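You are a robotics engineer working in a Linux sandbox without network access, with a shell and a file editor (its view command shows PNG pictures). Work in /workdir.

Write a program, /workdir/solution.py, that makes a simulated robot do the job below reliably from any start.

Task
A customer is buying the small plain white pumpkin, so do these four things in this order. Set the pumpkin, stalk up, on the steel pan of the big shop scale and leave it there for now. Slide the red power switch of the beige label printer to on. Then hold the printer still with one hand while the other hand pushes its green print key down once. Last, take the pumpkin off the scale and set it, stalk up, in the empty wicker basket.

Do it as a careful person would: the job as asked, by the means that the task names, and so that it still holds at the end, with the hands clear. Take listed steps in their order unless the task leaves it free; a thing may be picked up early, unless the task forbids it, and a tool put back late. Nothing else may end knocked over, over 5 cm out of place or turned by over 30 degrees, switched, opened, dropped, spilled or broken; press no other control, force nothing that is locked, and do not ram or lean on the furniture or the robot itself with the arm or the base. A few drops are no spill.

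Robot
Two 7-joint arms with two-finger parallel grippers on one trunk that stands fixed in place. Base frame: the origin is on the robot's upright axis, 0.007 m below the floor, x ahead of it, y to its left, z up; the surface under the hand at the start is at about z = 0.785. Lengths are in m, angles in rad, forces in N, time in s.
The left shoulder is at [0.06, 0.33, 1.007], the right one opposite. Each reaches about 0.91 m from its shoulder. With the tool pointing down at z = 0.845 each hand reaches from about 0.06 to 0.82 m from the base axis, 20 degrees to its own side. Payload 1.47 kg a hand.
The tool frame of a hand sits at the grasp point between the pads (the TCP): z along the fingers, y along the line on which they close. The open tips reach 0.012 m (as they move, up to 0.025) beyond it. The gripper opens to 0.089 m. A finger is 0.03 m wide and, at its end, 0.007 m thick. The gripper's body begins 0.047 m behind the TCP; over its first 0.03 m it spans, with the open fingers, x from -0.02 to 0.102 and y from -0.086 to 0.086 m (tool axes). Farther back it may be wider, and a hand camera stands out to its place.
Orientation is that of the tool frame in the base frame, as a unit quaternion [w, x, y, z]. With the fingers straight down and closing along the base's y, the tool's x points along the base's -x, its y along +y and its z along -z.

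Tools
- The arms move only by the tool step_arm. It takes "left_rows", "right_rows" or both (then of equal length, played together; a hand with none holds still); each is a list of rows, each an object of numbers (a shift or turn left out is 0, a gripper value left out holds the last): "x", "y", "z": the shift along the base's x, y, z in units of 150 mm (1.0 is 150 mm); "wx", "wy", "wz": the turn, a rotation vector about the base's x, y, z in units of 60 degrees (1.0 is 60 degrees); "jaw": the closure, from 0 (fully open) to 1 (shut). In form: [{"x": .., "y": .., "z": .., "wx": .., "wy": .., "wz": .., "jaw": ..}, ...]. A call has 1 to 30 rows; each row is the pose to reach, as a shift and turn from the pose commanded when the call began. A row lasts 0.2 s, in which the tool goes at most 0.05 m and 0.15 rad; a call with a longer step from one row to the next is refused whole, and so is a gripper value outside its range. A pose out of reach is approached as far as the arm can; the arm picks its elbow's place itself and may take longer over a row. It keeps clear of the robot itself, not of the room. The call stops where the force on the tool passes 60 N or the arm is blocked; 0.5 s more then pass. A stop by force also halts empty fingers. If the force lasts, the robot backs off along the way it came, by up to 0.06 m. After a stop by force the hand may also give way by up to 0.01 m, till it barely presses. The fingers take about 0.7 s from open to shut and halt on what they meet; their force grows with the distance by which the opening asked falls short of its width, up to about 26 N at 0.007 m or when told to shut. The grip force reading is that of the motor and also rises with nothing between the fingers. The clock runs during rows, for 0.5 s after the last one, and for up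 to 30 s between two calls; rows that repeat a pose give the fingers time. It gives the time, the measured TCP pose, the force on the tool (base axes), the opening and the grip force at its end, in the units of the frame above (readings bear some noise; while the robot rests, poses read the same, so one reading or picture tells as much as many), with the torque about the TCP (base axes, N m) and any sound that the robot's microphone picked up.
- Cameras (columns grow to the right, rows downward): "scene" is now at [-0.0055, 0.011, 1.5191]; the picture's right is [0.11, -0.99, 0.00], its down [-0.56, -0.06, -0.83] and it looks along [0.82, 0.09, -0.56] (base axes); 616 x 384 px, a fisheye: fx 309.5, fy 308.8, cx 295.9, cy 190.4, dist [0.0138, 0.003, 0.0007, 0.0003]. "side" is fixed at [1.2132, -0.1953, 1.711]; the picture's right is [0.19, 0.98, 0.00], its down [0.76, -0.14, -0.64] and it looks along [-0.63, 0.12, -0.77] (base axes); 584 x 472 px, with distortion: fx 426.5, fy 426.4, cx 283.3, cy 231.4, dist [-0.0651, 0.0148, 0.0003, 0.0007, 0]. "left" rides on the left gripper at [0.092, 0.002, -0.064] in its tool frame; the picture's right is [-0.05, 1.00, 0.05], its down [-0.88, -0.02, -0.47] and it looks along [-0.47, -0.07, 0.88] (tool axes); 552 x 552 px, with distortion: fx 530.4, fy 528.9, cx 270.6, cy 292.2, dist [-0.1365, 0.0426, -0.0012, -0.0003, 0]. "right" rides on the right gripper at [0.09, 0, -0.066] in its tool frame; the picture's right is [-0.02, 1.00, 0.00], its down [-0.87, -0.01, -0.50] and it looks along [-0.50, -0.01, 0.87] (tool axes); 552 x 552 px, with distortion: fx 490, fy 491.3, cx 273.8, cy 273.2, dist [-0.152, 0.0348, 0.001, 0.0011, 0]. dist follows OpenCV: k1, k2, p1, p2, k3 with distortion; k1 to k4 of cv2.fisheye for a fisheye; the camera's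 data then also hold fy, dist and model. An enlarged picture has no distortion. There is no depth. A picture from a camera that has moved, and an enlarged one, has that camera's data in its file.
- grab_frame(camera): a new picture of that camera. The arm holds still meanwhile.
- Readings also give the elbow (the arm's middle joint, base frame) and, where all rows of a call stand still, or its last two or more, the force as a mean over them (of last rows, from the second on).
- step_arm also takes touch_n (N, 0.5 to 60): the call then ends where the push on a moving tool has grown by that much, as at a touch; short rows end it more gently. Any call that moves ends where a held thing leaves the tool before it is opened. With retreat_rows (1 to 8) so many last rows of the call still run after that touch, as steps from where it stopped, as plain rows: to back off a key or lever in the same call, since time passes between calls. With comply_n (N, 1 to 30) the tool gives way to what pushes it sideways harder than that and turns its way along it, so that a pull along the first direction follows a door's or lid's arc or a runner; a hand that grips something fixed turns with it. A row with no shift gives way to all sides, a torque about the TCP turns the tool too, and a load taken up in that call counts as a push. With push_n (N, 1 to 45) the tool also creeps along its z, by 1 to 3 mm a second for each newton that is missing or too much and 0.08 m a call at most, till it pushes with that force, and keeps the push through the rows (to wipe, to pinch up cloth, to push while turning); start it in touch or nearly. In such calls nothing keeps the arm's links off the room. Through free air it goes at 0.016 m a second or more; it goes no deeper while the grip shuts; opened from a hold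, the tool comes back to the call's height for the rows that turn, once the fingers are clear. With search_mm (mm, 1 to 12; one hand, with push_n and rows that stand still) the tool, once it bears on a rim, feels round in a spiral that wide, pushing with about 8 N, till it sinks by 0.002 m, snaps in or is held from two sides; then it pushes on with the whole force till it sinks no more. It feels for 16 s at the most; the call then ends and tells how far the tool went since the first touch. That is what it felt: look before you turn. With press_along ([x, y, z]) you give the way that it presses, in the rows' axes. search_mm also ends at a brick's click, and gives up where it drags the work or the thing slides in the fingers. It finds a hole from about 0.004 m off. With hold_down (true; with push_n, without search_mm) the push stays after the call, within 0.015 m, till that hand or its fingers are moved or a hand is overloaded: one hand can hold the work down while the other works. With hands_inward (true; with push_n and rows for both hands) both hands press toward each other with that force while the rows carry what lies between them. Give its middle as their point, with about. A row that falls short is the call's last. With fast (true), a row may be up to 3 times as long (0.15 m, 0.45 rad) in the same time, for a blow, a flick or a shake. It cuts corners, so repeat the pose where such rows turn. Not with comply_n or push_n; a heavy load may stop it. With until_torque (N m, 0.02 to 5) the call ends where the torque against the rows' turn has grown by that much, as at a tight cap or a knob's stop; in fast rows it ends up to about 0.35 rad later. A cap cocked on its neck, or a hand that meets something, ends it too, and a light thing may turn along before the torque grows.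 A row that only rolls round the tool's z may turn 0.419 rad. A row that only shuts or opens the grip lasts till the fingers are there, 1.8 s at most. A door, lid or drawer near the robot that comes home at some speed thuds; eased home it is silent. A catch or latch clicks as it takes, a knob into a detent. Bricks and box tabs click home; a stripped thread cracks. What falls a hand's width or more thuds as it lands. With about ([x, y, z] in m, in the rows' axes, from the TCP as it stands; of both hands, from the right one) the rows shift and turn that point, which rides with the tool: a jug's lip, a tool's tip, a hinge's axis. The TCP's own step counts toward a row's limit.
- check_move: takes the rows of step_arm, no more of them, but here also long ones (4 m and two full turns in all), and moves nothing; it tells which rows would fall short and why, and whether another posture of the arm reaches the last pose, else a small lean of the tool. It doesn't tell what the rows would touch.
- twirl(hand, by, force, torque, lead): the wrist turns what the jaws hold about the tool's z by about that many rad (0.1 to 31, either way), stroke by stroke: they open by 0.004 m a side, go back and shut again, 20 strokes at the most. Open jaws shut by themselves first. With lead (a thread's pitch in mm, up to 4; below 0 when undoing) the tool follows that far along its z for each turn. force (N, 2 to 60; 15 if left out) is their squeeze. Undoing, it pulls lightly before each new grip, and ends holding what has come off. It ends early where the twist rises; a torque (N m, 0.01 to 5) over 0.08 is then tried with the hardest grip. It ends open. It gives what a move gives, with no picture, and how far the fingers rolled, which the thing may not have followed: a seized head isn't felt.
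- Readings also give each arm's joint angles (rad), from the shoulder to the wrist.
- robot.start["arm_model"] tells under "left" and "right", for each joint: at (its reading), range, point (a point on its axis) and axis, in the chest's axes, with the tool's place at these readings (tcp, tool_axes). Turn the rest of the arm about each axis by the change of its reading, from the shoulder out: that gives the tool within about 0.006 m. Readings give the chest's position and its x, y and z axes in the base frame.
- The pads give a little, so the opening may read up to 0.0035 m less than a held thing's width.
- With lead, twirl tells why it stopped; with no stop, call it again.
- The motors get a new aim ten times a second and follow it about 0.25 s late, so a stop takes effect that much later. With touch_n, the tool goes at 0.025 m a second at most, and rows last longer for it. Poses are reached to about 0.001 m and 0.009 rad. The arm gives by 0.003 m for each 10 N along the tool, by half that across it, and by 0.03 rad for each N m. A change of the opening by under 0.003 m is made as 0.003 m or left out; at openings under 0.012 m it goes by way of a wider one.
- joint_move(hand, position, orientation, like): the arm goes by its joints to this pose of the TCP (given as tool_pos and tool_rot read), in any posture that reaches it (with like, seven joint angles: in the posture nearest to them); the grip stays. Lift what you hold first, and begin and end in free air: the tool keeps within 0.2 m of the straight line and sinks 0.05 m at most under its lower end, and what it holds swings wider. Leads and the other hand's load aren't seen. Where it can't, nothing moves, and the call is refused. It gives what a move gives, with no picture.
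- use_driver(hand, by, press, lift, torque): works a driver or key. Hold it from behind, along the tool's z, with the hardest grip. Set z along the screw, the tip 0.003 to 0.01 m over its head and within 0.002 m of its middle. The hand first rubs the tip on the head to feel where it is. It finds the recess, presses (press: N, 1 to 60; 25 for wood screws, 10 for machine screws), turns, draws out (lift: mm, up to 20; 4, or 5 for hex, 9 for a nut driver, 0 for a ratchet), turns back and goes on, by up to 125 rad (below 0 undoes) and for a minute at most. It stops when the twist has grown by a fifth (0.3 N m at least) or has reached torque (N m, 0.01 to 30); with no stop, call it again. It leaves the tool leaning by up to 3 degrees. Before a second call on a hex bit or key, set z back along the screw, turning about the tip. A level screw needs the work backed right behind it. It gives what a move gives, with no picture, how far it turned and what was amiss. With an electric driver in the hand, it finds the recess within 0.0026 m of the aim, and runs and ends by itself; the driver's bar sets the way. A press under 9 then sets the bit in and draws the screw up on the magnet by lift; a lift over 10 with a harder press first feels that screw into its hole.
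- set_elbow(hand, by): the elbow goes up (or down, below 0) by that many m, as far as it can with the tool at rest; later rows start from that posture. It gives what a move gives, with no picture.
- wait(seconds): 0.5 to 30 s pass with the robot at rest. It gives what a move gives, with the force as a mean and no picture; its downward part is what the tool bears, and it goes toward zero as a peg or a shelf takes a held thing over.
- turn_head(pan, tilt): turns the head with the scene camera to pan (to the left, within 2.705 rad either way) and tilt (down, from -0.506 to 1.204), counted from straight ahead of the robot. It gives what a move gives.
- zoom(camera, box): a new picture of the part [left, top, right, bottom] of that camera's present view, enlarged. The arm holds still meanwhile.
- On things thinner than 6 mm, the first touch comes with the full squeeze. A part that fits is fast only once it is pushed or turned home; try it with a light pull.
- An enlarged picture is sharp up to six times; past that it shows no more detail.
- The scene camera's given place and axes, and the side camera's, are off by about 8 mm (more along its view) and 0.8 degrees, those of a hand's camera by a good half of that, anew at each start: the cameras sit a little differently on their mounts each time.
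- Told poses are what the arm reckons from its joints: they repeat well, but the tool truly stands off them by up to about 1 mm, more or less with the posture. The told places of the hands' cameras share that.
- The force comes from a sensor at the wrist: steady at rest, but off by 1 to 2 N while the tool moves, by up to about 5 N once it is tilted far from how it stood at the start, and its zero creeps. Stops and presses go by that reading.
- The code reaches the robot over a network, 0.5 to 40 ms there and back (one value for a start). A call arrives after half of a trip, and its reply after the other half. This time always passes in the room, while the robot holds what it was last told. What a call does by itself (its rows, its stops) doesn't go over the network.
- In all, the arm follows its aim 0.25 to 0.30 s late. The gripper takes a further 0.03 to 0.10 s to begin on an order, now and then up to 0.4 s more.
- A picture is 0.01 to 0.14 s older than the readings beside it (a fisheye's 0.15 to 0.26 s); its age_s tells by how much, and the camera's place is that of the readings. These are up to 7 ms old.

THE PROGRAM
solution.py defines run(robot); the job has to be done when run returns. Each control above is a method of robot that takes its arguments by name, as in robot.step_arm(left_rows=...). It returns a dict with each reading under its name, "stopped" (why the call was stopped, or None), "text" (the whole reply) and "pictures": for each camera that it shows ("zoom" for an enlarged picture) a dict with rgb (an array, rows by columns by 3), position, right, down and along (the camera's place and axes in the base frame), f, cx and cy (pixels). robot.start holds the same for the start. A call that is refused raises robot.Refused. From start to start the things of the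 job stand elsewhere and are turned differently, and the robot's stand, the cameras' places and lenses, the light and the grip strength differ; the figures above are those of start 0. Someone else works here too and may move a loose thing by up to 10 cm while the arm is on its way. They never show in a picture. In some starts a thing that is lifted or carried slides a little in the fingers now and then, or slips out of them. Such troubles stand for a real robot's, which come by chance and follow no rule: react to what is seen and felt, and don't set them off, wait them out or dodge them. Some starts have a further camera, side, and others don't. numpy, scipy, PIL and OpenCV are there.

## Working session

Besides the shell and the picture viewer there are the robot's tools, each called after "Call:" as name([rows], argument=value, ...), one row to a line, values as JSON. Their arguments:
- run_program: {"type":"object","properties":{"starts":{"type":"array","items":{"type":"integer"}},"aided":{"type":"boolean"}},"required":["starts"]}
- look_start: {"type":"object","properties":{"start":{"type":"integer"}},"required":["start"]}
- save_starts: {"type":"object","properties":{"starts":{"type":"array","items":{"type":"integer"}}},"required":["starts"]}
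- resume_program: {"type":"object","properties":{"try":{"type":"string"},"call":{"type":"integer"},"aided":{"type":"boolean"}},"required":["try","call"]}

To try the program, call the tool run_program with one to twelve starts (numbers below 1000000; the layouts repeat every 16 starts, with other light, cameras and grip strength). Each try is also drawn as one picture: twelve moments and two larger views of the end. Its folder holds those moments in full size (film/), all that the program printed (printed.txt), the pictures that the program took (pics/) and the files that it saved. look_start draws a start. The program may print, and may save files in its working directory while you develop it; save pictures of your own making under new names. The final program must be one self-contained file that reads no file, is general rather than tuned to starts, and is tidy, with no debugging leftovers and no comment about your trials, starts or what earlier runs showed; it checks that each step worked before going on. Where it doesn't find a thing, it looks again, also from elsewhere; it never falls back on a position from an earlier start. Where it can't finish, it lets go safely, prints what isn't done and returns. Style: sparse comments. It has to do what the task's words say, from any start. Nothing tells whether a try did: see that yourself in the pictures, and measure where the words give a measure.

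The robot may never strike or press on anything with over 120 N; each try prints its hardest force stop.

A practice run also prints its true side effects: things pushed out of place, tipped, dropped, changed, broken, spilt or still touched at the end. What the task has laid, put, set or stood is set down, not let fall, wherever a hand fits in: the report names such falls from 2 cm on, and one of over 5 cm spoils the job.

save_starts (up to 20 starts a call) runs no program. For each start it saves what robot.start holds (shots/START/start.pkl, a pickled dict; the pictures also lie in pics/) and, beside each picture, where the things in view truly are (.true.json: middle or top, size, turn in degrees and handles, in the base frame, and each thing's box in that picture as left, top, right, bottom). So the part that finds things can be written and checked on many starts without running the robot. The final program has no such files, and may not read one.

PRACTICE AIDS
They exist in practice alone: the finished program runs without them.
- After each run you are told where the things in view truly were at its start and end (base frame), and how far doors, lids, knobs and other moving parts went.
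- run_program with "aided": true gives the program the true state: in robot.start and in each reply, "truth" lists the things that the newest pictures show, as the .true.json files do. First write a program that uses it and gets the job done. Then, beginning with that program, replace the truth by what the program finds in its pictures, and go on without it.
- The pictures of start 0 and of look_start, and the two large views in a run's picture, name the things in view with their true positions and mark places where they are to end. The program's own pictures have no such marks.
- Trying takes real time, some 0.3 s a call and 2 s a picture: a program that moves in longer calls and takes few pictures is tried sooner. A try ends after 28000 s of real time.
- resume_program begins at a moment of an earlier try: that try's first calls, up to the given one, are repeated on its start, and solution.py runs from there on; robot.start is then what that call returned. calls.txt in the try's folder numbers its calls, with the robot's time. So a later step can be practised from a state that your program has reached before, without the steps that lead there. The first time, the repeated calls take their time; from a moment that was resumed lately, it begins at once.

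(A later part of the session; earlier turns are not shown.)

```bash
cd /workdir && wc -l src/* && cat src/1_core.py src/2_survey.py
```

```text
  377 src/1_core.py
  136 src/2_survey.py
  201 src/3_things.py
  230 src/4_room.py
  360 src/5_job.py
 1304 total
"""Weigh the white pumpkin, switch the label printer on, print, and put the pumpkin in the basket."""
import itertools
from contextlib import suppress
from dataclasses import dataclass, replace
from functools import cache, cached_property, partial

import cv2
import numpy as np
from scipy import ndimage
from scipy.optimize import least_squares, minimize
from scipy.spatial import cKDTree
from scipy.spatial.transform import Rotation

UP = np.array([0.0, 0.0, 1.0])


class Trouble(Exception):
    """A step could not be done."""


# ---------------------------------------------------------------- geometry

def unit(v):
    return np.asarray(v, float) / np.linalg.norm(v)


def turn(vector):
    return cv2.Rodrigues(np.asarray(vector, float))[0]


def turn_between(start, end):
    return Rotation.from_matrix(end @ start.T).as_rotvec()


def yawed(angle):
    return turn([0, 0, angle])


def heading(v):
    return np.arctan2(v[..., 1], v[..., 0])


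def wrap(angle):
    return (angle + np.pi) % (2 * np.pi) - np.pi


def at_height(p, z):
    return np.array([p[0], p[1], z])


def apart(a, b):
    return float(np.hypot(a[0] - b[0], a[1] - b[1]))


def shortfall(value, least, ample):
    """A cost that grows from 0 at ample to 1 at least, and is infinite below."""
    return np.where(value < least, np.inf, (np.maximum(ample - value, 0) / (ample - least)) ** 2)


def moved(pose, by):
    return pose[0] + by, pose[1]


def backed(pose, distance):
    return moved(pose, -distance * pose[1][..., 2])


def pointing(azimuth, tilt):
    """Tool axes with the fingers tilted from straight down toward azimuth, the camera on that side."""
    return yawed(azimuth) @ turn([0, -tilt, 0]) @ np.diag([1.0, -1.0, -1.0])


def line(start, end, step, turn_step):
    """Evenly spaced poses after start, up to end."""
    shift, spin = end[0] - start[0], turn_between(start[1], end[1])
    n = int(np.ceil(max(1, np.linalg.norm(shift) / step, np.linalg.norm(spin) / turn_step) - 1e-6))
    return [(start[0] + shift * i / n, turn(spin * i / n) @ start[1]) for i in range(1, n + 1)]


def polyline(poses, step, turn_step):
    return [pose for a, b in zip(poses, poses[1:]) for pose in line(a, b, step, turn_step)]


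# ---------------------------------------------------------------- arms

def both_sides(balls):
    return balls + [(x, -y, z, r) for x, y, z, r in balls]


# The hand as balls (x, y, z, radius) in the tool frame.
PALM = both_sides([(0, .02, -.075, .03)]) + [
    (0, 0, -.11, .047), (0, 0, -.15, .047), (0, 0, -.19, .047), (0, 0, -.245, .055),
    (.098, 0, -.076, .028), (.065, 0, -.11, .015)]
OPEN_HAND = np.array(PALM + both_sides([
    (.008, .047, .005, .008), (-.008, .047, .005, .008), (0, .048, -.012, .014),
    (0, .056, -.033, .017), (0, .067, -.052, .019), (0, .045, -.08, .02)]))
SHUT_HAND = np.array(PALM + both_sides([(0, .017, -.03, .02), (0, .022, -.055, .022)])
                     + [(.007, 0, .016, .011), (-.007, 0, .016, .011), (0, 0, -.002, .018)])
SHUT_TIP = np.array([(x, y, .0245) for x in (-.015, .015) for y in (-.007, .007)])
SHUT_FINGERS = np.array([(x, y, .0245 - back, .12 * back) for x in (-.015, -.005, .005, .015)
                         for y in (-.007, .007) for back in np.linspace(0, .03, 5)])
OPEN_TIPS = np.array([(x, y, .0105) for x in (-.015, .015) for y in (-.0515, .0515)])


def placed(balls, pose):
    centres = pose[0][..., None, :] + balls[:, :3] @ np.swapaxes(pose[1], -1, -2)
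    return np.concatenate([centres, balls[:, 3:] + 0 * centres[..., :1]], -1)


def gap_between(a, b):
    return float((np.linalg.norm(a[:, None, :3] - b[:, :3], axis=2) - a[:, None, 3] - b[:, 3]).min())


class Chain:
    """Kinematics of one arm."""

    def __init__(self, model, chest):
        self.rest = np.array(model["at"])
        self.low, self.high = np.array(model["range"]).T + [[.04], [-.04]]
        self.points = np.array(model["point"]) + chest
        self.axes = np.array([unit(a) for a in model["axis"]])
        self.tcp = np.array(model["tcp"]) + chest
        self.tool = Rotation.from_matrix(np.array(model["tool_axes"]).T).as_matrix()
        self.shoulder, elbow, wrist = self.points[[0, 3, 5]]
        self.length = np.linalg.norm(elbow - self.shoulder) + np.linalg.norm(wrist - elbow)
        offset = (self.tcp - wrist) @ self.tool
        self.wrist_back, self.wrist_aside = offset[2], np.hypot(*offset[:2])

    def forward(self, q):
        rot, shift, points, axes = np.eye(3), np.zeros(3), np.empty((7, 3)), np.empty((7, 3))
        for i, angle in enumerate(q - self.rest):
            points[i], axes[i] = rot @ self.points[i] + shift, rot @ self.axes[i]
            rot = rot @ turn(self.axes[i] * angle)
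            shift = points[i] - rot @ self.points[i]
        return rot @ self.tcp + shift, rot @ self.tool, points, axes

    def spare_reach(self, pose):
        z = pose[1][..., 2]
        v = pose[0] - self.wrist_back * z - self.shoulder
        return self.length - np.hypot((v * z).sum(-1), np.linalg.norm(np.cross(v, z), axis=-1) - self.wrist_aside)

    def bearing(self, pose):
        """The wrist's heading from the shoulder, and the hand's roll away from that."""
        out = heading(pose[0] - self.wrist_back * pose[1][..., 2] - self.shoulder)
        return out, wrap(out - heading(np.cross(UP, pose[1][..., 1])))

    def strain(self, pose):
        """How near a pose lies to the arm's limits."""
        spare, roll = self.spare_reach(pose), abs(self.bearing(pose)[1])
        return shortfall(spare, .012, .05) + shortfall(self.length - spare, .17, .23) + shortfall(-roll, -2.7, -1.5)

    def solve(self, pose, q, elbow_up=0.0):
        q = np.array(q, float)
        for i in range(50):
            p, rot, points, axes = self.forward(q)
            error = np.r_[pose[0] - p, .3 * cv2.Rodrigues(pose[1] @ rot.T)[0][:, 0]]
            jac = np.vstack([np.cross(axes, p - points).T, .3 * axes.T])
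            inverse = jac.T @ np.linalg.inv(jac @ jac.T + 1e-4 * np.eye(6))
            wish = -np.eye(7)[2] * q[2] * elbow_up * (i < 35)
            change = inverse @ (error - jac @ wish) + wish
            q = np.clip(q + change * min(1, .4 / (abs(change).max() + 1e-9)), self.low, self.high)
            if abs(change).max() < 3e-3:
                break
        return q if np.linalg.norm(error) < .002 else None

    def posture(self, pose):
        """Elbow-up joint angles for a pose, or None."""
        if self.spare_reach(pose) < .004:
            return None
        out, roll = np.multiply(self.bearing(pose), self.axes[0, 2])
        return self.solve(pose, [out, 0, 0, 1.8, 0, 1.3, roll], elbow_up=.5)

    def balls(self, q, hand):
        p, rot, points, _ = self.forward(q)
        limbs = np.vstack([np.linspace(points[0], points[3], 5), np.linspace(points[3], points[5], 7)])
        return np.vstack([placed(hand, (p, rot)), np.column_stack([limbs, np.full(12, .065)])])


class Arm:
    """One arm with its gripper and camera."""

    def __init__(self, robot, name, readings):
        self.robot, self.name, self.readings = robot, name, readings
        self.side = 1 if name == "left" else -1
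        self.chain = Chain(readings["arm_model"][name], np.array(readings["chest position"]))
        p, rot = self.pose
        self.mount = np.zeros(6)
        self.views, self.clicks, self.unladen = [], 0, 0.0
        first = self.keep(readings["pictures"][name])
        self.lens_place, self.lens_axis = (first.place - p) @ rot, first.axes[:, 2] @ rot

    def read(self, what):
        return np.array(self.readings[f"{self.name}_{what}"], float)

    @property
    def pose(self):
        return self.read("tool_pos"), Rotation.from_quat(np.roll(self.read("tool_rot"), -1)).as_matrix()

    @property
    def angles(self):
        return self.read("joint angles")

    @property
    def wound(self):
        """Whether the shoulder has wound itself away from the elbow-up posture."""
        return abs(self.angles[2]) > 1.3

    @property
    def hand(self):
        return OPEN_HAND if self.read("width") > .02 else SHUT_HAND

    def play(self, rows, **options):
        self.readings.update(self.robot.step_arm(**{f"{self.name}_rows": rows}, **options))
        self.clicks += "click" in self.readings["text"].partition("heard")[2]
        return self.readings["stopped"]

    def rows(self, poses):
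        p, rot = self.pose
        steps = [np.r_[(pose[0] - p) / .15, turn_between(rot, pose[1]) / (np.pi / 3)] for pose in poses]
        return [dict(zip(("x", "y", "z", "wx", "wy", "wz"), step.tolist())) for step in steps]

    def move(self, *poses, step=.04, turn_step=.13, **options):
        """Go through the poses along straight lines; returns why it stopped, or None."""
        path = polyline([self.pose, *poses], step, turn_step)
        for i in range(0, len(path), 22):
            stopped = self.play(self.rows(polyline([self.pose, *path[i:i + 22]], .048, .145)[:30]), **options)
            if stopped:
                return stopped
        return None

    def shift(self, by, **options):
        return self.move(moved(self.pose, by), **options)

    def go(self, *poses, **options):
        """Move through free air; False if the arm falls short."""
        if self.move(*poses, **options):
            raise Trouble(f"the {self.name} arm was stopped on its way")
        askew = np.linalg.norm(turn_between(self.pose[1], poses[-1][1]))
        return self.distance_to(poses[-1]) < .01 and askew < .06

    def reaches(self, path):
        rows = self.rows(path[::-(len(path) // 30 + 1)][::-1])
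        return "fall short" not in self.robot.check_move(**{f"{self.name}_rows": rows})["text"]

    def distance_to(self, pose):
        return np.linalg.norm(self.pose[0] - pose[0])

    def rest(self, counter):
        return np.array([.32, .68 * self.side, counter + TALLEST + .12]), pointing(.9 * self.side, .3)

    def swing(self, pose):
        """Go to a pose by the joints, ending with the elbow up."""
        q = self.chain.posture(pose)
        if q is None:
            raise Trouble(f"the {self.name} arm has no posture for a pose on its way")
        quaternion = np.roll(Rotation.from_matrix(pose[1]).as_quat(), 1)
        self.readings.update(self.robot.joint_move(
            hand=self.name, position=pose[0].tolist(), orientation=quaternion.tolist(), like=q.tolist()))
        if self.readings["stopped"]:
            raise Trouble(f"the {self.name} arm was stopped on its way")

    def jaw(self, closure):
        self.play([{"jaw": closure}] * 2)
        return float(self.read("width"))

    def steady_force(self):
        self.play([{"z": 0.0}] * 4)
        return self.read("mean force")

    def load(self):
        return self.unladen - self.steady_force()[2]

    def look(self):
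        self.readings.update(self.robot.wait(seconds=.5))
        return self.keep(self.robot.grab_frame(camera=self.name)["pictures"][self.name])

    def keep(self, picture):
        view, (p, rot), half = View(picture, self.mount), self.pose, float(self.read("width")) / 2
        tip = .03 - .29 * half
        finger = np.array([(x, half + y, z) for x in (-.02, .02)
                           for y, z in ((-.005, tip), (.013, tip), (-.005, -.045), (.04, -.045))])
        for side in (1, -1):
            view.hide(p + finger * [1, side, 1] @ rot.T)
        self.views.append(view)
        return view

    def viewing(self, eye, target, azimuth):
        """The tool pose that puts the camera at eye, looking at target."""
        rot = pointing(azimuth, .52)
        now, wanted = rot @ self.lens_axis, unit(np.subtract(target, eye))
        axis = np.cross(now, wanted)
        rot = turn(axis / np.sinc(np.arccos(np.clip(now @ wanted, -1, 1)) / np.pi)) @ rot
        return np.asarray(eye) - rot @ self.lens_place, rot


# ---------------------------------------------------------------- pictures

class View:
    """A hand camera's picture, freed of distortion. mount is that camera's correction, shared by its views."""

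    def __init__(self, picture, mount):
        self.mount = mount
        self.told_place = np.array(picture["position"], float)
        self.told_axes = np.column_stack([picture[k] for k in ("right", "down", "along")])
        lens = np.array([[picture["f"], 0, picture["cx"]],
                         [0, picture.get("fy", picture["f"]), picture["cy"]], [0, 0, 1]], float)
        border = 24
        self.lens = lens + [[0, 0, border], [0, 0, border], [0, 0, 0]]
        rows, columns = picture["rgb"].shape[:2]
        tools = cv2.fisheye if picture.get("model") == "fisheye" else cv2
        u, v = tools.initUndistortRectifyMap(lens, np.array(picture.get("dist", [0] * 5), float), np.eye(3),
                                             self.lens, (columns + 2 * border, rows + 2 * border), cv2.CV_32FC1)
        self.rgb = cv2.remap(np.asarray(picture["rgb"], np.uint8), u, v, cv2.INTER_CUBIC,
                             borderMode=cv2.BORDER_REPLICATE)
        self.valid = np.uint8((u > 1) & (u < columns - 2) & (v > 1) & (v < rows - 2))

    @property
    def place(self):
        return self.told_place + self.told_axes @ self.mount[:3]

    @property
    def axes(self):
        return self.told_axes @ turn(self.mount[3:])

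    def project(self, points):
        q = (np.asarray(points) - self.place) @ self.axes @ self.lens.T
        return q[..., :2] / np.maximum(q[..., 2:], 1e-3)

    def hide(self, points):
        cv2.fillConvexPoly(self.valid, cv2.convexHull(np.int32(self.project(points))), 0)

    def sample(self, image, points):
        """The values of image at points in space; zero where they are not in sight."""
        pixels = np.float32(self.project(points).reshape(-1, 2))
        count = len(pixels)
        pixels = np.resize(pixels, (count // 1000 + 1, 1000, 2))
        values = cv2.remap(image, pixels, None, cv2.INTER_LINEAR)
        values[cv2.remap(self.valid, pixels, None, cv2.INTER_NEAREST) == 0] = 0
        return values.reshape(-1, *image.shape[2:])[:count].reshape(np.shape(points)[:-1] + image.shape[2:])

    def rays(self, pixels):
        pixels = np.asarray(pixels, float)
        return np.concatenate([pixels, np.ones_like(pixels[..., :1])], -1) @ (self.axes @ np.linalg.inv(self.lens)).T

    def on_plane(self, pixels, z):
        rays, place = self.rays(pixels), self.place
        return place + rays * (z - place[2]) / rays[..., 2:]

    def flatten(self, image, corner, cell, shape):
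        """image as seen on the level plane through corner; rows run along x, columns along y."""
        plane = np.column_stack([[0, cell, 0], [cell, 0, 0], corner - self.place])
        return cv2.warpPerspective(image, self.lens @ self.axes.T @ plane, shape[::-1],
                                   flags=cv2.INTER_LINEAR | cv2.WARP_INVERSE_MAP)

    @cached_property
    def tones(self):
        """Log brightness, red against green, and yellow against blue."""
        r, g, b = cv2.split(np.log(cv2.GaussianBlur(np.float32(self.rgb), (0, 0), .8) + 12))
        return cv2.merge([(r + g + b) / 3, r - g, (r + g) / 2 - b])

    @cached_property
    def detail(self):
        """Fine structure with evened-out contrast."""
        light = self.tones[..., 0].copy()
        fine = light - cv2.GaussianBlur(light, (0, 0), 3)
        return fine / np.sqrt(cv2.GaussianBlur(fine * fine, (0, 0), 4) + .012 ** 2) * self.valid

    @cached_property
    def features(self):
        grey = cv2.cvtColor(self.rgb, cv2.COLOR_RGB2GRAY)
        sift = cv2.SIFT_create(contrastThreshold=.012, enable_precise_upscale=True)
        points = sift.detect(grey, cv2.erode(self.valid, np.ones((9, 9))))
        strongest = {(int(k.pt[0] // 14), int(k.pt[1] // 14)): k for k in sorted(points, key=lambda k: k.response)}
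        points, descriptors = sift.compute(grey, list(strongest.values()))
        return np.array([k.pt for k in points]), descriptors


TALLEST = .3


@cache
def matches(a, b):
    """Pixels of the same spots in two views."""
    (pa, da), (pb, db) = a.features, b.features
    if min(len(pa), len(pb)) < 10:
        return np.zeros((0, 2)), np.zeros((0, 2))
    pairs = [m for m, n in cv2.BFMatcher().knnMatch(da, db, k=2) if m.distance < .72 * n.distance]
    pa, pb = pa[[m.queryIdx for m in pairs]], pb[[m.trainIdx for m in pairs]]
    if len(pairs) < 12:
        return pa[:0], pb[:0]
    _, agree = cv2.findHomography(pa, pb, cv2.RANSAC, 1.5)
    keep = np.flatnonzero(agree) if agree is not None and agree.sum() >= 10 else []
    keep = keep[::len(keep) // 50 + 1]
    return pa[keep], pb[keep]


def calibrate(arms):
    """Correct the cameras' mounts till all views agree on the counter's grain; returns the counter's height."""
    views = [view for arm in arms for view in arm.views]
    levels = np.arange(.55, 1.0, .004)
    pairs, heights = [], []
    for a, b in itertools.combinations(views, 2):
        pa, pb = matches(a, b)
        if len(pa) and np.linalg.norm(a.place - b.place) > .05:
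            z = levels[:, None, None]
            misfit = np.median(np.linalg.norm(a.on_plane(pa, z) - b.on_plane(pb, z), axis=2), axis=1)
            pairs.append((a, b, pa, pb, misfit))
            heights += [np.argmin(misfit)] * len(pa)
    if len(pairs) < 6:
        raise Trouble("the counter can't be made out")
    level = int(np.median(heights))
    pairs = [pair for pair in pairs if pair[4][level] < .03]
    spread = np.tile(np.repeat([.003, .006], 3), len(arms))

    def residuals(x):
        for arm, mount in zip(arms, x[1:].reshape(-1, 6)):
            arm.mount[:] = mount
        return np.concatenate([(a.on_plane(pa, x[0]) - b.on_plane(pb, x[0]))[:, :2].ravel()
                               * 700 / np.hypot(a.place[2] - x[0], b.place[2] - x[0])
                               for a, b, pa, pb, _ in pairs] + [np.tile(x[1:] / spread / 6, 36)])

    x = np.r_[levels[level], np.concatenate([arm.mount for arm in arms])]
    for tolerance in (4, .7):
        x = least_squares(residuals, x, loss="cauchy", f_scale=tolerance, x_scale=.001, ftol=1e-4).x
    residuals(x)
    return float(x[0])


class Relief:
    """Heights over a part of the counter, from the level at which the views agree."""
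    CELL = .004

    def __init__(self, views, counter, low, high):
        self.views, self.corner = views, at_height(low, counter)
        self.shape = tuple(np.int32(np.subtract(high, low) / self.CELL))
        self.fine = tuple(2 * n for n in self.shape)
        self.levels = np.arange(0, TALLEST, self.CELL)
        self.agreement = np.zeros((len(self.levels), *self.shape), np.float32)
        for i, level in enumerate(self.levels):
            corner = self.corner + [-self.CELL / 4, -self.CELL / 4, level]
            total, squares, count = np.zeros((3, *self.fine), np.float32)
            for view in views:
                flat = view.flatten(view.detail, corner, self.CELL / 2, self.fine)
                total += flat
                squares += flat * flat
                count += flat != 0
            count = np.maximum(count, 1)
            likeness = self.pooled((total * total - squares) / np.maximum(count * (count - 1), 1))
            self.agreement[i] = likeness / (self.pooled(squares / count) + .1) * self.pooled(1 - 1 / count)

    def pooled(self, image):
        return cv2.GaussianBlur(cv2.resize(image, self.shape[::-1], interpolation=cv2.INTER_AREA), (0, 0), 1.2)

    def agreement_at(self, points):
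        cells = (points - self.corner) / self.CELL
        return ndimage.map_coordinates(self.agreement, np.roll(cells, 1, axis=1).T, order=1)

    def surface(self, height):
        return self.corner + np.dstack([*np.indices(self.shape) * self.CELL, height])

    def skyline(self):
        """The top of all that stands on the counter. Plain things reach up to the lowest clear line of sight."""
        height = np.float32(self.levels[np.argmax(self.agreement - .8 * self.levels[:, None, None], 0)])
        sure = (self.agreement.max(0) > .36) & (abs(height - cv2.medianBlur(height, 5)) < .01)
        sure = ndimage.binary_opening(sure, np.ones((3, 3)))
        surface, bound = self.surface(height), np.where(sure, height, TALLEST)
        details = [view.sample(view.detail, cv2.resize(surface, self.fine[::-1])) for view in self.views]
        total = sum(details)
        for view, own in zip(self.views, details):
            rest = total - own
            likeness = self.pooled(own * rest) / np.sqrt(self.pooled(own * own) * self.pooled(rest * rest) + .01)
            seen = surface[ndimage.binary_erosion(sure & (likeness > .5))] - self.corner
            rays = view.place - self.corner - seen
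            for level in self.levels[::2]:
                passed = (seen + rays * (level - seen[:, 2:]) / rays[:, 2:])[seen[:, 2] < level, :2]
                cells = tuple(np.clip(np.int32(passed / self.CELL + .5), 0, np.subtract(self.shape, 1)).T)
                bound[cells] = np.minimum(bound[cells], level)
        bare = np.argwhere(ndimage.grey_opening(sure & (height < .01), 17))
        counter = cv2.fillConvexPoly(np.zeros(self.shape), cv2.convexHull(np.int32(bare[:, ::-1])), 1)
        bound = np.where(np.maximum.accumulate(counter), ndimage.median_filter(bound, 3), -TALLEST)
        return self.surface(np.where(sure, bound, ndimage.grey_opening(bound, 5)))


# Camera place, spot looked at and the hand's azimuth for the left arm; the right one mirrors them.
STATIONS = [((.50, .53, 1.48), (.58, .57), .9), ((.34, .55, 1.51), (.32, .58), .8), ((.37, .42, 1.51), (.31, .43), .1),
            ((.56, .34, 1.47), (.68, .33), .2), ((.40, .27, 1.51), (.34, .27), -.3),
            ((.52, .14, 1.47), (.70, .08), -.5), ((.37, .08, 1.49), (.34, .05), -1.2)]


def survey(arms):
    """Look over the whole counter with both hands' cameras."""
    rounds = [[arm.viewing(np.multiply(eye, (1, arm.side, 1)), (x, y * arm.side, .78), azimuth * arm.side)
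               for eye, (x, y), azimuth in STATIONS] for arm in arms]
    for arm, poses in zip(arms, rounds):
        arm.views.clear()
        arm.jaw(0)
        arm.go((at_height(arm.pose[0], max(arm.pose[0][2], 1.18)), arm.pose[1]))
        arm.swing(poses[0])
    for arm, poses in zip(arms, rounds):
        for pose in poses:
            arm.go(pose)
            arm.look()
        arm.swing(poses[1])
    counter = calibrate(arms)
    for arm, poses in zip(arms, rounds):
        for way in (-1, 1):
            arm.swing((np.array([.42, arm.side * (.28 + .13 * way), counter + TALLEST + .06]),
                       pointing(1.8 * way * arm.side, 0)))
            arm.look()
        arm.swing(arm.rest(counter))
    return Relief([view for arm in arms for view in arm.views], calibrate(arms), (.1, -.84), (1.06, .84))
```

```bash
cd /workdir && cat src/3_things.py src/4_room.py
```

```text
# ---------------------------------------------------------------- finding things

@dataclass(eq=False)
class Thing:
    """The point under a thing's middle, its turn, its size against its model, and how well the model fits."""
    foot: np.ndarray
    yaw: float = 0.0
    size: float = 1.0
    fit: float = 0.0

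    def at(self, points):
        return self.foot + self.size * np.asarray(points) @ yawed(self.yaw).T

    def local(self, points):
        return (np.asarray(points) - self.foot) @ yawed(self.yaw) / self.size

    def fitted(self, score, step):
        def varied(x):
            return Thing(self.foot + [x[0], x[1], 0], self.yaw + 12 * x[2], self.size + 6 * x[3])

        options = dict(initial_simplex=np.vstack([np.zeros(4), np.eye(4) * step]), xatol=step / 30, fatol=1)
        best = minimize(lambda x: -score(varied(x)), np.zeros(4), method="Nelder-Mead", options=options)
        return replace(varied(best.x), fit=-best.fun)


def best_of(things, least):
    return max((thing for thing in things if thing.fit > least), key=lambda thing: thing.fit, default=None)


def grid(xs, ys, zs):
    return np.array(list(itertools.product(*map(np.atleast_1d, (xs, ys, zs)))), float)


def ring(radius, z, count):
    angles = np.arange(count) * 2 * np.pi / count
    return np.column_stack([radius * np.cos(angles), radius * np.sin(angles), np.full(count, z)])


def frame(low, high, z, count):
    """Points along the sides of a level rectangle, and their outward normals."""
    xs, ys = np.linspace(low, high, count + 2)[1:-1].T
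    points = np.vstack([grid(low[0], ys, z), grid(high[0], ys, z), grid(xs, low[1], z), grid(xs, high[1], z)])
    return points, np.repeat([[-1, 0, 0], [1, 0, 0], [0, -1, 0], [0, 1, 0]], count, axis=0)


def steps_across(view, thing, edges, gap):
    """How the tones just inside a thing's edges differ from those just outside."""
    points, normals = edges
    inside, outside = view.sample(view.tones, thing.at([points - gap * normals, points + gap * normals]))
    return (inside - outside) * (inside * outside != 0)


def spots(view, mix, radius, z, count):
    """The places at height z where a patch of that radius stands out most in a mix of the tones."""
    sigma = .7 * radius * view.lens[0, 0] / (view.place[2] - z)
    image = view.tones @ np.float32(mix)
    peak = (cv2.GaussianBlur(image, (0, 0), sigma) - cv2.GaussianBlur(image, (0, 0), 2 * sigma)) * view.valid
    rows, columns = np.nonzero((peak == ndimage.maximum_filter(peak, int(4 * sigma) | 1)) & (peak > 0))
    order = np.argsort(-peak[rows, columns])[:count]
    return view.on_plane(np.column_stack([columns, rows])[order], z)


# Models at size 1. The scale's x points away from its front, the basket's along its short side.
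PAN_HALF, PAN_TOP = np.array([.11, .148]), .1055
SCALE_MARKS = np.vstack([
    grid(np.linspace(-.1, .09, 12), (-.153, .153), .102), grid(-.12, np.linspace(-.14, .14, 15), .094),
    grid((-.162, -.156), (-.063, -.057), .066), grid(-.16, np.linspace(.065, .095, 4), .063)])
BASKET_HALF, BASKET_RIM, BASKET_FLOOR = np.array([.12, .164]), .118, .009
BASKET_MARKS = np.vstack([frame(-BASKET_HALF, BASKET_HALF, BASKET_RIM, 10)[0],
                          frame((-.08, -.12), (.08, .12), BASKET_FLOOR, 4)[0]])

# The printer's x points to its front; the switch slides along y, toward the key.
PRINTER_TOP, KEY_STROKE, SWITCH_STROKE = .075, .004, .016
KEY, SWITCH = np.array([.044, .03, .0875]), np.array([.044, -.044, .0928])
SWITCH_SIDE, FAR_WALL = np.array([.044, -.0495, .08]), np.array([.044, .063, .061])
PANEL_EDGES = frame((-.0095, -.06), (.07, .06), PRINTER_TOP, 12)
KEY_EDGES = frame(KEY[:2] - (.013, .016), KEY[:2] + (.013, .016), KEY[2] - .001, 5)

# The pumpkin is narrowest along its x. Its outline is given in mm, every 6 degrees.
STALK, WAIST = np.array([.0035, .0035, .0604]), np.array([0, 0, .04])
OUTLINE = ring(np.array([
    42.7, 43.5, 44.0, 44.4, 44.6, 43.9, 42.5, 44.5, 47.4, 49.0, 48.9, 47.3, 48.9, 50.8, 51.9,
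    53.2, 53.6, 51.4, 49.8, 51.7, 52.2, 51.1, 49.7, 47.9, 45.6, 43.1, 43.4, 43.9, 44.0, 43.9,
    42.9, 42.5, 44.9, 46.7, 47.3, 47.2, 46.1, 44.5, 44.4, 45.6, 46.4, 47.0, 47.5, 47.3, 46.3,
    45.1, 47.9, 50.6, 51.9, 52.1, 51.8, 51.3, 49.5, 47.2, 48.4, 47.9, 46.4, 44.5, 41.7, 41.3]) / 1000, WAIST[2], 60)
PUMPKIN_EDGES = OUTLINE, ring(1, 0, 60)
BROWN = np.array([-.5, .7, 1])


def find_in_relief(relief, marks, yaws, sizes, least):
    """The placing of a model at which the relief best bears out its marks."""
    coarse = ndimage.maximum_filter(relief.agreement, 3)[:, ::2, ::2]
    rows, columns = coarse.shape[1:]
    coarse, guesses = np.pad(coarse, [(0, 0), (32, 32), (32, 32)]), []
    for yaw, size in itertools.product(yaws, sizes):
        offsets = Thing(np.zeros(3), yaw, size).at(marks) / relief.CELL / [2, 2, 1]
        total = sum(coarse[k, i:i + rows, j:j + columns] for i, j, k in np.int32(offsets + [32.5, 32.5, .5]))
        cell = at_height(np.unravel_index(np.argmax(total), total.shape), 0)
        guesses.append(Thing(relief.corner + 2 * relief.CELL * cell, yaw, size, total.max()))
    guesses.sort(key=lambda thing: -thing.fit)
    return best_of((guess.fitted(lambda thing: relief.agreement_at(thing.at(marks)).mean(), .004)
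                    for guess in guesses[:4]), least)


def find_scale(relief):
    return find_in_relief(relief, SCALE_MARKS, np.arange(-.6, .61, .06), np.arange(.88, 1.13, .03), .25)


def find_basket(relief, size):
    return find_in_relief(relief, BASKET_MARKS, np.arange(-1.56, 1.57, .06), size * np.array([.97, 1, 1.03]), .25)


def printer_score(view, gap, thing):
    panel = steps_across(view, thing, PANEL_EDGES, gap) @ [1, 0, -1]
    key = steps_across(view, thing, KEY_EDGES, gap) @ [-.5, -1, 0]
    return sum(np.tanh(steps / .5).sum() / max(np.count_nonzero(steps), .6 * len(steps)) for steps in (panel, key))


def find_printer(views, counter, size, last=None):
    """The printer, known by a green key on a pale panel."""
    guesses = [(np.inf, views[0], last)] if last else []
    for view in views:
        for key in spots(view, (0, -1, 0), .014 * size, counter + KEY[2] * size, 3):
            for yaw in np.arange(0, 2 * np.pi, .12):
                thing = Thing(key - size * yawed(yaw) @ KEY, yaw, size)
                guesses.append((printer_score(view, .005, thing), view, thing))
    found = []
    for _, view, thing in sorted(guesses, key=lambda guess: -guess[0])[:3]:
        for gap in (.003, .0012):
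            thing = thing.fitted(partial(printer_score, view, gap), gap / 2)
        found.append(thing)
    return best_of(found, .6)


def switch_travel(view, printer):
    """How far the switch stands toward on, as a share of its stroke; None if it isn't seen."""
    along = np.arange(-.01, .03, .0005)
    tones = view.sample(view.tones, printer.at(SWITCH + grid(np.linspace(-.005, .005, 5), along, -.002)))
    red = np.ma.masked_equal(tones[:, 1], 0).reshape(5, -1).mean(0)
    red = (red - red.min()).filled(0)
    knob = along[red > max(red.max() / 2, .15)]
    return float(knob.mean() / SWITCH_STROKE) if 16 < len(knob) < 40 else None


def find_stalks(view, support, size):
    """Places that look like a brown stalk amid plain white skin, and how much so."""
    stalks = spots(view, BROWN, .005 * size, support + STALK[2] * size, 150)
    skin = np.vstack([ring(.013, 0, 12), ring(.023, 0, 18), ring(.033, -.005, 24)]) * size
    around = np.ma.masked_equal(view.sample(view.tones, stalks[:, None] + skin), 0)
    tone = np.ma.median(around, axis=1)
    brown = (view.sample(view.tones, stalks) - tone).dot([0, .7, 1])
    mottle = around.std(axis=1).dot([.15, 1, 1])
    lighter, _, yellower = (tone - np.median(view.tones[::4, ::4], axis=(0, 1))).T
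    white = np.exp(np.minimum(lighter, 0) - 2 * np.maximum(yellower, -.3))
    return stalks, (white * brown / (mottle + .02)).filled(0) * (around[..., 0].count(axis=1) > 30)


def stalk_in_place(view, pumpkin):
    shifts = np.linspace(-.005, .005, 11)
    probes = pumpkin.at(STALK + grid(shifts, shifts, 0))[:, None] + np.vstack([ring(.002, 0, 6), ring(.01, 0, 12)])
    brown = view.sample(view.tones, probes) @ BROWN
    return (brown[:, :6].mean(1) - np.percentile(brown[:, 6:], 80, axis=1)).max() > .3


def amid_wicker(view, pumpkin):
    """Whether a strong weave shows all round the pumpkin."""
    patches = ring(.08, 0, 12)[:, None] + grid(*[np.linspace(-.008, .008, 9)] * 2, 0)
    light = view.sample(view.tones, pumpkin.at(patches))[..., 0]
    return np.percentile(abs(np.diff(light)).mean(1), 25) > .07


def outline_contrast(view, gap, pumpkin):
    return np.linalg.norm(steps_across(view, pumpkin, PUMPKIN_EDGES, gap) * [1, 1.5, 1.5], axis=1)


def find_pumpkins(views, support, size):
    """Upright pumpkins on a surface at height support, the likeliest first."""
    def score(view, gap, thing):
        return np.tanh(outline_contrast(view, gap, thing) / .25).mean()

    seen = [(view, *stalk) for view in views for stalk in zip(*find_stalks(view, support, size)) if stalk[1] > 1]
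    if not seen:
        return []
    views, stalks, likeness = map(np.array, zip(*seen))
    distances = np.linalg.norm(stalks[:, None] - stalks, axis=2)
    votes, found = (distances < .006) @ likeness, []
    enough = votes.max() / 2
    while votes.max() > enough and len(found) < 3:
        same = distances[np.argmax(votes)] < .006
        votes[same] = 0
        view, stalk = min(zip(views[same], stalks[same]), key=lambda pair: apart(pair[0].place, pair[1]))
        turns = [Thing(stalk - size * yawed(yaw) @ STALK, yaw, size) for yaw in np.arange(0, 2 * np.pi, .09)]
        scores = np.array([score(view, .0022, thing) for thing in turns])
        peaks = scores * (scores == ndimage.maximum_filter1d(scores, 5, mode="wrap"))
        rough = best_of((turns[i].fitted(partial(score, view, .0018), .0012) for i in np.argsort(-peaks)[:6]), -1)
        fine = rough.fitted(partial(score, view, .0009), .0005)
        on, *off = (outline_contrast(view, .0009, replace(fine, size=fine.size * k)) for k in (1, .94, 1.06))
        found.append(replace(fine, fit=np.mean(on > sum(off))))
    return found


# ---------------------------------------------------------------- planning

def walls(inner, outer, bottom, top):
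    (a, b), (c, d) = inner, outer
    return [((x0, y0, bottom), (x1, y1, top))
            for x0, x1, y0, y1 in ((a, c, -d, d), (-c, -a, -d, d), (-c, c, b, d), (-c, c, -d, -b))]


# The known things as boxes (low corner, high corner) at size 1.
BOXES = {
    "counter": [((-2, -2, -1), (2, 2, 0))],
    "scale": [((-.198, -.155, 0), (.13, .155, .072)), ((-.125, -.155, 0), (.13, .155, PAN_TOP)),
              ((.11, -.12, 0), (.25, .12, .5))],
    "basket": walls((.097, .142), (.12, .165), 0, .06) + walls((.105, .151), (.128, .172), .06, .123),
    "printer": [((-.103, -.061, 0), (.07, .061, PRINTER_TOP)), ((-.103, -.061, 0), (-.008, .061, .083)),
                ((-.026, -.018, 0), (-.014, .018, .098)), ((.07, -.02, 0), (.1, .02, .05)),
                ((.031, .0135, 0), (.057, .046, KEY[2])), ((.033, -.05, 0), (.055, -.023, SWITCH[2]))],
    "pumpkin": [((-.045, -.05, 0), (.045, .053, .068))]}


class Room:
    """The things of the job, and everything else that the hands must keep clear of."""

    def __init__(self, relief, **things):
        self.things = dict(things, counter=Thing(relief.corner * UP))
        self.corner, self.voxel, self.counter = relief.corner, 2 * relief.CELL, relief.corner[2]
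        top = relief.skyline()
        height = top[..., 2] - self.counter
        self.bare = (top * [1, 1, 0] + self.counter * UP)[::12, ::12][
            ndimage.minimum_filter(abs(height) < .006, 37, mode="constant")[::12, ::12]]
        beside = np.inf
        for name, thing in things.items():
            local = thing.local(top)[..., :2]
            low, high = np.min(BOXES[name], (0, 1))[:2], np.max(BOXES[name], (0, 1))[:2]
            beside = np.minimum(beside, np.linalg.norm(local - np.clip(local, low, high), axis=2))
        height[beside < .018] = 0
        height = np.where(beside < .05, ndimage.grey_opening(height, 7), ndimage.grey_opening(height, 3))
        tall = ndimage.maximum_filter(ndimage.grey_opening(height * (height > .16), 5), 5)
        height = np.maximum(height, tall)[::2, ::2]
        levels = np.arange(80) * self.voxel
        self.free = ndimage.distance_transform_edt((levels > height[..., None]) | (height[..., None] < .012))

    def clearance(self, balls, above=-np.inf, ignoring=()):
        """The least gap around each set of balls; what reaches no higher than above doesn't count."""
        centres = balls[..., :3]
        cells = np.moveaxis((centres - self.corner) / self.voxel, -1, 0)
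        gap = ndimage.map_coordinates(self.free, cells, order=1, mode="nearest") * self.voxel
        for name, thing in self.things.items():
            local = thing.local(centres)
            for low, high in BOXES[name] if name not in ignoring else ():
                if thing.at(high)[2] > above:
                    gap = np.minimum(gap, thing.size * np.linalg.norm(local - np.clip(local, low, high), axis=-1))
        return (gap - balls[..., 3]).min(-1)

    def route(self, chain, start, end, hand, margin, other, ignoring=()):
        """Poses from above start to above end that keep margin from the room and clear of the other arm."""
        spin = np.subtract(*chain.bearing(end)) - np.subtract(*chain.bearing(start))
        tip, shift = turn_between(start[1], yawed(-spin) @ end[1]), end[0] - start[0]
        shares = np.linspace(0, 1, 4 + int(max(np.linalg.norm(shift) / .03, abs(spin) / .11)))
        rots = np.array([yawed(share * spin) @ turn(share * tip) @ start[1] for share in shares])
        rises, paths = np.arange(0, .45, .01), []
        for bow in (0, .07, -.07, .14, -.14, .22, -.22):
            aside = bow * yawed(heading(shift))[:, 1]
            places = start[0] + np.outer(shares, shift) + np.outer(4 * shares * (1 - shares), aside)
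            balls = placed(hand, (places + rises[:, None, None] * UP, rots))
            clear = self.clearance(balls, ignoring=ignoring) > margin
            if clear[-1].all():
                z = places[:, 2] + ndimage.maximum_filter1d(rises[np.argmax(clear, 0)], 3)
                places[:, 2] = np.minimum(np.maximum.accumulate(z), np.maximum.accumulate(z[::-1])[::-1])
                paths.append((abs(bow) + places[:, 2].max() + places[:, 2].mean(), list(zip(places, rots))))
        for _, path in sorted(paths, key=lambda item: item[0]):
            if all(self.admits(chain, pose, hand, other) for pose in [end] + path[::-1]):
                return path
        return None

    def admits(self, chain, pose, hand, other):
        q = chain.posture(pose)
        if q is None:
            return False
        balls = chain.balls(q, hand)
        return gap_between(balls, other) > .01 and self.clearance(balls[-5:]) > .01


# A wide pumpkin fits the jaws only with their line leaning: its width at size 1 for each lean.
JAW_SPAN = .0888
WIDTHS = {-20: .0873, -10: .0866, 0: .0863, 10: .0863, 16: .0859, 22: .0854, 26: .084, 30: .0833, 33: .082, 36: .08}
TILTS = (-18, -10, 0, 10, 18, 27, 36)
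GRASP_CENTRE = np.array([-.0006, .002, .0325])
APPROACH = .09


class Grip:
    """A way to hold the pumpkin: the lean of the jaws' line, the side that the hand comes from, and its tilt."""

    def __init__(self, size, lean, side, tilt):
        self.lean = lean
        axes = yawed(np.interp(lean, (10, 30), (0, .14))) @ turn([0, -np.radians(lean), 0])
        self.rot = axes @ pointing(side * np.pi / 2, np.radians(tilt))
        centre = size * GRASP_CENTRE + side * np.interp(tilt, (-16, 16, 36), (-.005, .005, .003)) * axes[:, 1]
        lowest = (centre + OPEN_TIPS @ self.rot.T)[:, 2].min()
        self.offset = centre + axes[:, 2] * (.001 - lowest) / axes[2, 2]
        self.width = size * WIDTHS[lean]
        self.cost = (8 * shortfall(JAW_SPAN - self.width, -.0002, .0025) + (lean / 25) ** 2
                     + (max(lean - 27, 0) / 3) ** 2 * (1 + abs(tilt) / 36) + .6 * ((tilt - 8) / 20) ** 2)
        self.swept = np.vstack([placed(OPEN_HAND, backed((np.zeros(3), np.eye(3)), distance))
                                for distance in np.linspace(0, APPROACH, 4)])
        body = (size * ring(.018, .033, 6) - self.offset) @ self.rot
        self.loaded = np.vstack([OPEN_HAND, np.column_stack([body, np.full(6, .034 * size)])])

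    def pose(self, foot, rot):
        return foot + rot @ self.offset, rot @ self.rot

    def on(self, pumpkin):
        return self.pose(pumpkin.foot, yawed(pumpkin.yaw))


def handling_costs(room, arms, grips, placings):
    """For each arm, grip and placing of the pumpkin: how awkward it is to take or leave it there."""
    feet, rots = np.array([p.foot for p in placings]), np.array([yawed(p.yaw) for p in placings])
    costs = np.zeros((len(arms), len(grips), len(placings)))
    for i, grip in enumerate(grips):
        pose = grip.pose(feet, rots)
        costs[:, i] = [np.max([arm.chain.strain(p) for p in (pose, moved(pose, .05 * UP), backed(pose, APPROACH))], 0)
                       for arm in arms]
        near = np.isfinite(costs[:, i]).any(0)
        gap = room.clearance(placed(grip.swept, (pose[0][near], pose[1][near])), feet[0, 2] + .012, ["pumpkin"])
        costs[:, i, near] += 3 * shortfall(gap, -.002, .025)
    return costs


def transfers(room, arms, grips, pumpkin, site, later_site=None):
    """Ways (arm, grip, placing) to bring the pumpkin to a site, the best first."""
    own = np.array([grip.cost for grip in grips])[:, None]
    there = handling_costs(room, arms, grips, site)
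    total = handling_costs(room, arms, grips, [pumpkin]) + own + there - [p.fit for p in site]
    if later_site:
        onward = (handling_costs(room, arms, grips, later_site) - [p.fit for p in later_site]).min(2, keepdims=True)
        total += np.minimum((there + own + onward).min((0, 1)), 30)
    for _ in range(40):
        a, g, p = np.unravel_index(np.argmin(total), total.shape)
        if np.isinf(total[a, g, p]):
            return
        total[a, g] = np.inf
        yield arms[a], grips[g], site[p]


STANDOFF = .008


@dataclass
class Contact:
    """An arm, the pose at which its shut fingers touch, and the way that they push."""
    arm: Arm
    pose: tuple
    way: np.ndarray
    idle: np.ndarray = None

    @property
    def poised(self):
        return moved(self.pose, -STANDOFF * self.way)

    @property
    def offset(self):
        return self.arm.pose[0] - self.pose[0]

    @property
    def force(self):
        return self.arm.read("force") - self.idle

    def ease(self, push):
        """A step toward pushing this hard and not at all sideways; True once that holds."""
        excess = self.force + push * self.way
        return np.linalg.norm(excess) < 2.5 or self.arm.shift(.0003 * excess / max(1, np.linalg.norm(excess) / 15))


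def fingertip(rot, direction):
    """The part of the shut fingers' end that leads in a direction, from the TCP."""
    corners = SHUT_TIP @ np.swapaxes(rot, -1, -2)
    weights = np.exp(corners @ direction / .001)[..., None]
    return (weights * corners).sum(-2) / weights.sum(-2)


def finger_postures(yaw):
    return np.array([yawed(yaw + azimuth) @ turn([0, -tilt, 0]) @ pointing(roll, 0)
                     for azimuth in np.arange(12) * np.pi / 6 for tilt in (.15, .35, .55, .75)
                     for roll in np.arange(8) * np.pi / 4])


def pressing(rots, spot):
    """Poses that put the shut fingers down on a spot, and their costs."""
    return (spot - fingertip(rots, -UP), rots), rots[:, 2, 1] ** 2 + 1 - rots[:, 2, 2] ** 2, -UP


def pushing(rots, spot, way):
    """Poses from which the shut fingers, reaching down to a spot, push it a level way; and their costs."""
    lead, sole = fingertip(rots, way), (SHUT_TIP @ rots[:, 2].T).min(0)
    fits = (lead[:, 2] - sole < .007) & (rots[..., 2] @ way > -.01)
    askew = 2 * (rots[..., 0] @ way) * (rots[..., 1] @ way)
    costs = np.where(fits, 2 * askew ** 2 + 1 - rots[:, 2, 2] ** 2, np.inf)
    return (spot - np.column_stack([lead[:, :2], sole]), rots), costs, way


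def two_handed(room, arms, holds, push, stroke):
    """Pairs of contacts that hold the printer and work it, the best first; best of all, they oppose each other."""
    def usable(arm, poses, costs, way, reach):
        balls = np.concatenate([placed(SHUT_HAND, moved(poses, shift * way)) for shift in (-STANDOFF, reach)], 1)
        costs = (costs + arm.chain.strain(poses) + arm.chain.strain(backed(poses, APPROACH))
                 + shortfall(room.clearance(balls, ignoring=["printer"]), .005, .04)
                 + shortfall(room.clearance(placed(SHUT_HAND[:-3], poses)), .004, .012)
                 + shortfall(-(poses[1] @ arm.lens_axis)[:, 2], .6, .8))
        if not reach:
            costs += 2 * shortfall(room.clearance(placed(SHUT_FINGERS, poses), above=panel + .002), .005, .01)
        return [(costs[i], Contact(arm, (poses[0][i], poses[1][i]), way), balls[i])
                for i in np.argsort(costs)[:120] if costs[i] < 9]

    pairs, panel = [], room.things["printer"].at(PRINTER_TOP * UP)[2]
    for (holder, pusher), hold in itertools.product((arms, arms[::-1]), holds):
        for (a, first, held), (b, second, swept) in itertools.product(usable(holder, *hold, 0),
                                                                      usable(pusher, *push, stroke + .004)):
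            spread = holder.side * (backed(first.pose, .27)[0] - backed(second.pose, .27)[0])[1]
            if spread > .08:
                cost = a + b + shortfall(spread, .08, .25) + 3 * shortfall(gap_between(held, swept), .012, .035)
                pairs.append((cost + 10 * first.way @ second.way, first, second))
    for cost, first, second in sorted(pairs, key=lambda pair: pair[0])[:400]:
        q = first.arm.chain.posture(first.pose)
        if cost < np.inf and q is not None and room.admits(second.arm.chain, second.pose, SHUT_HAND,
                                                           first.arm.chain.balls(q, SHUT_HAND)):
            yield first, second
```

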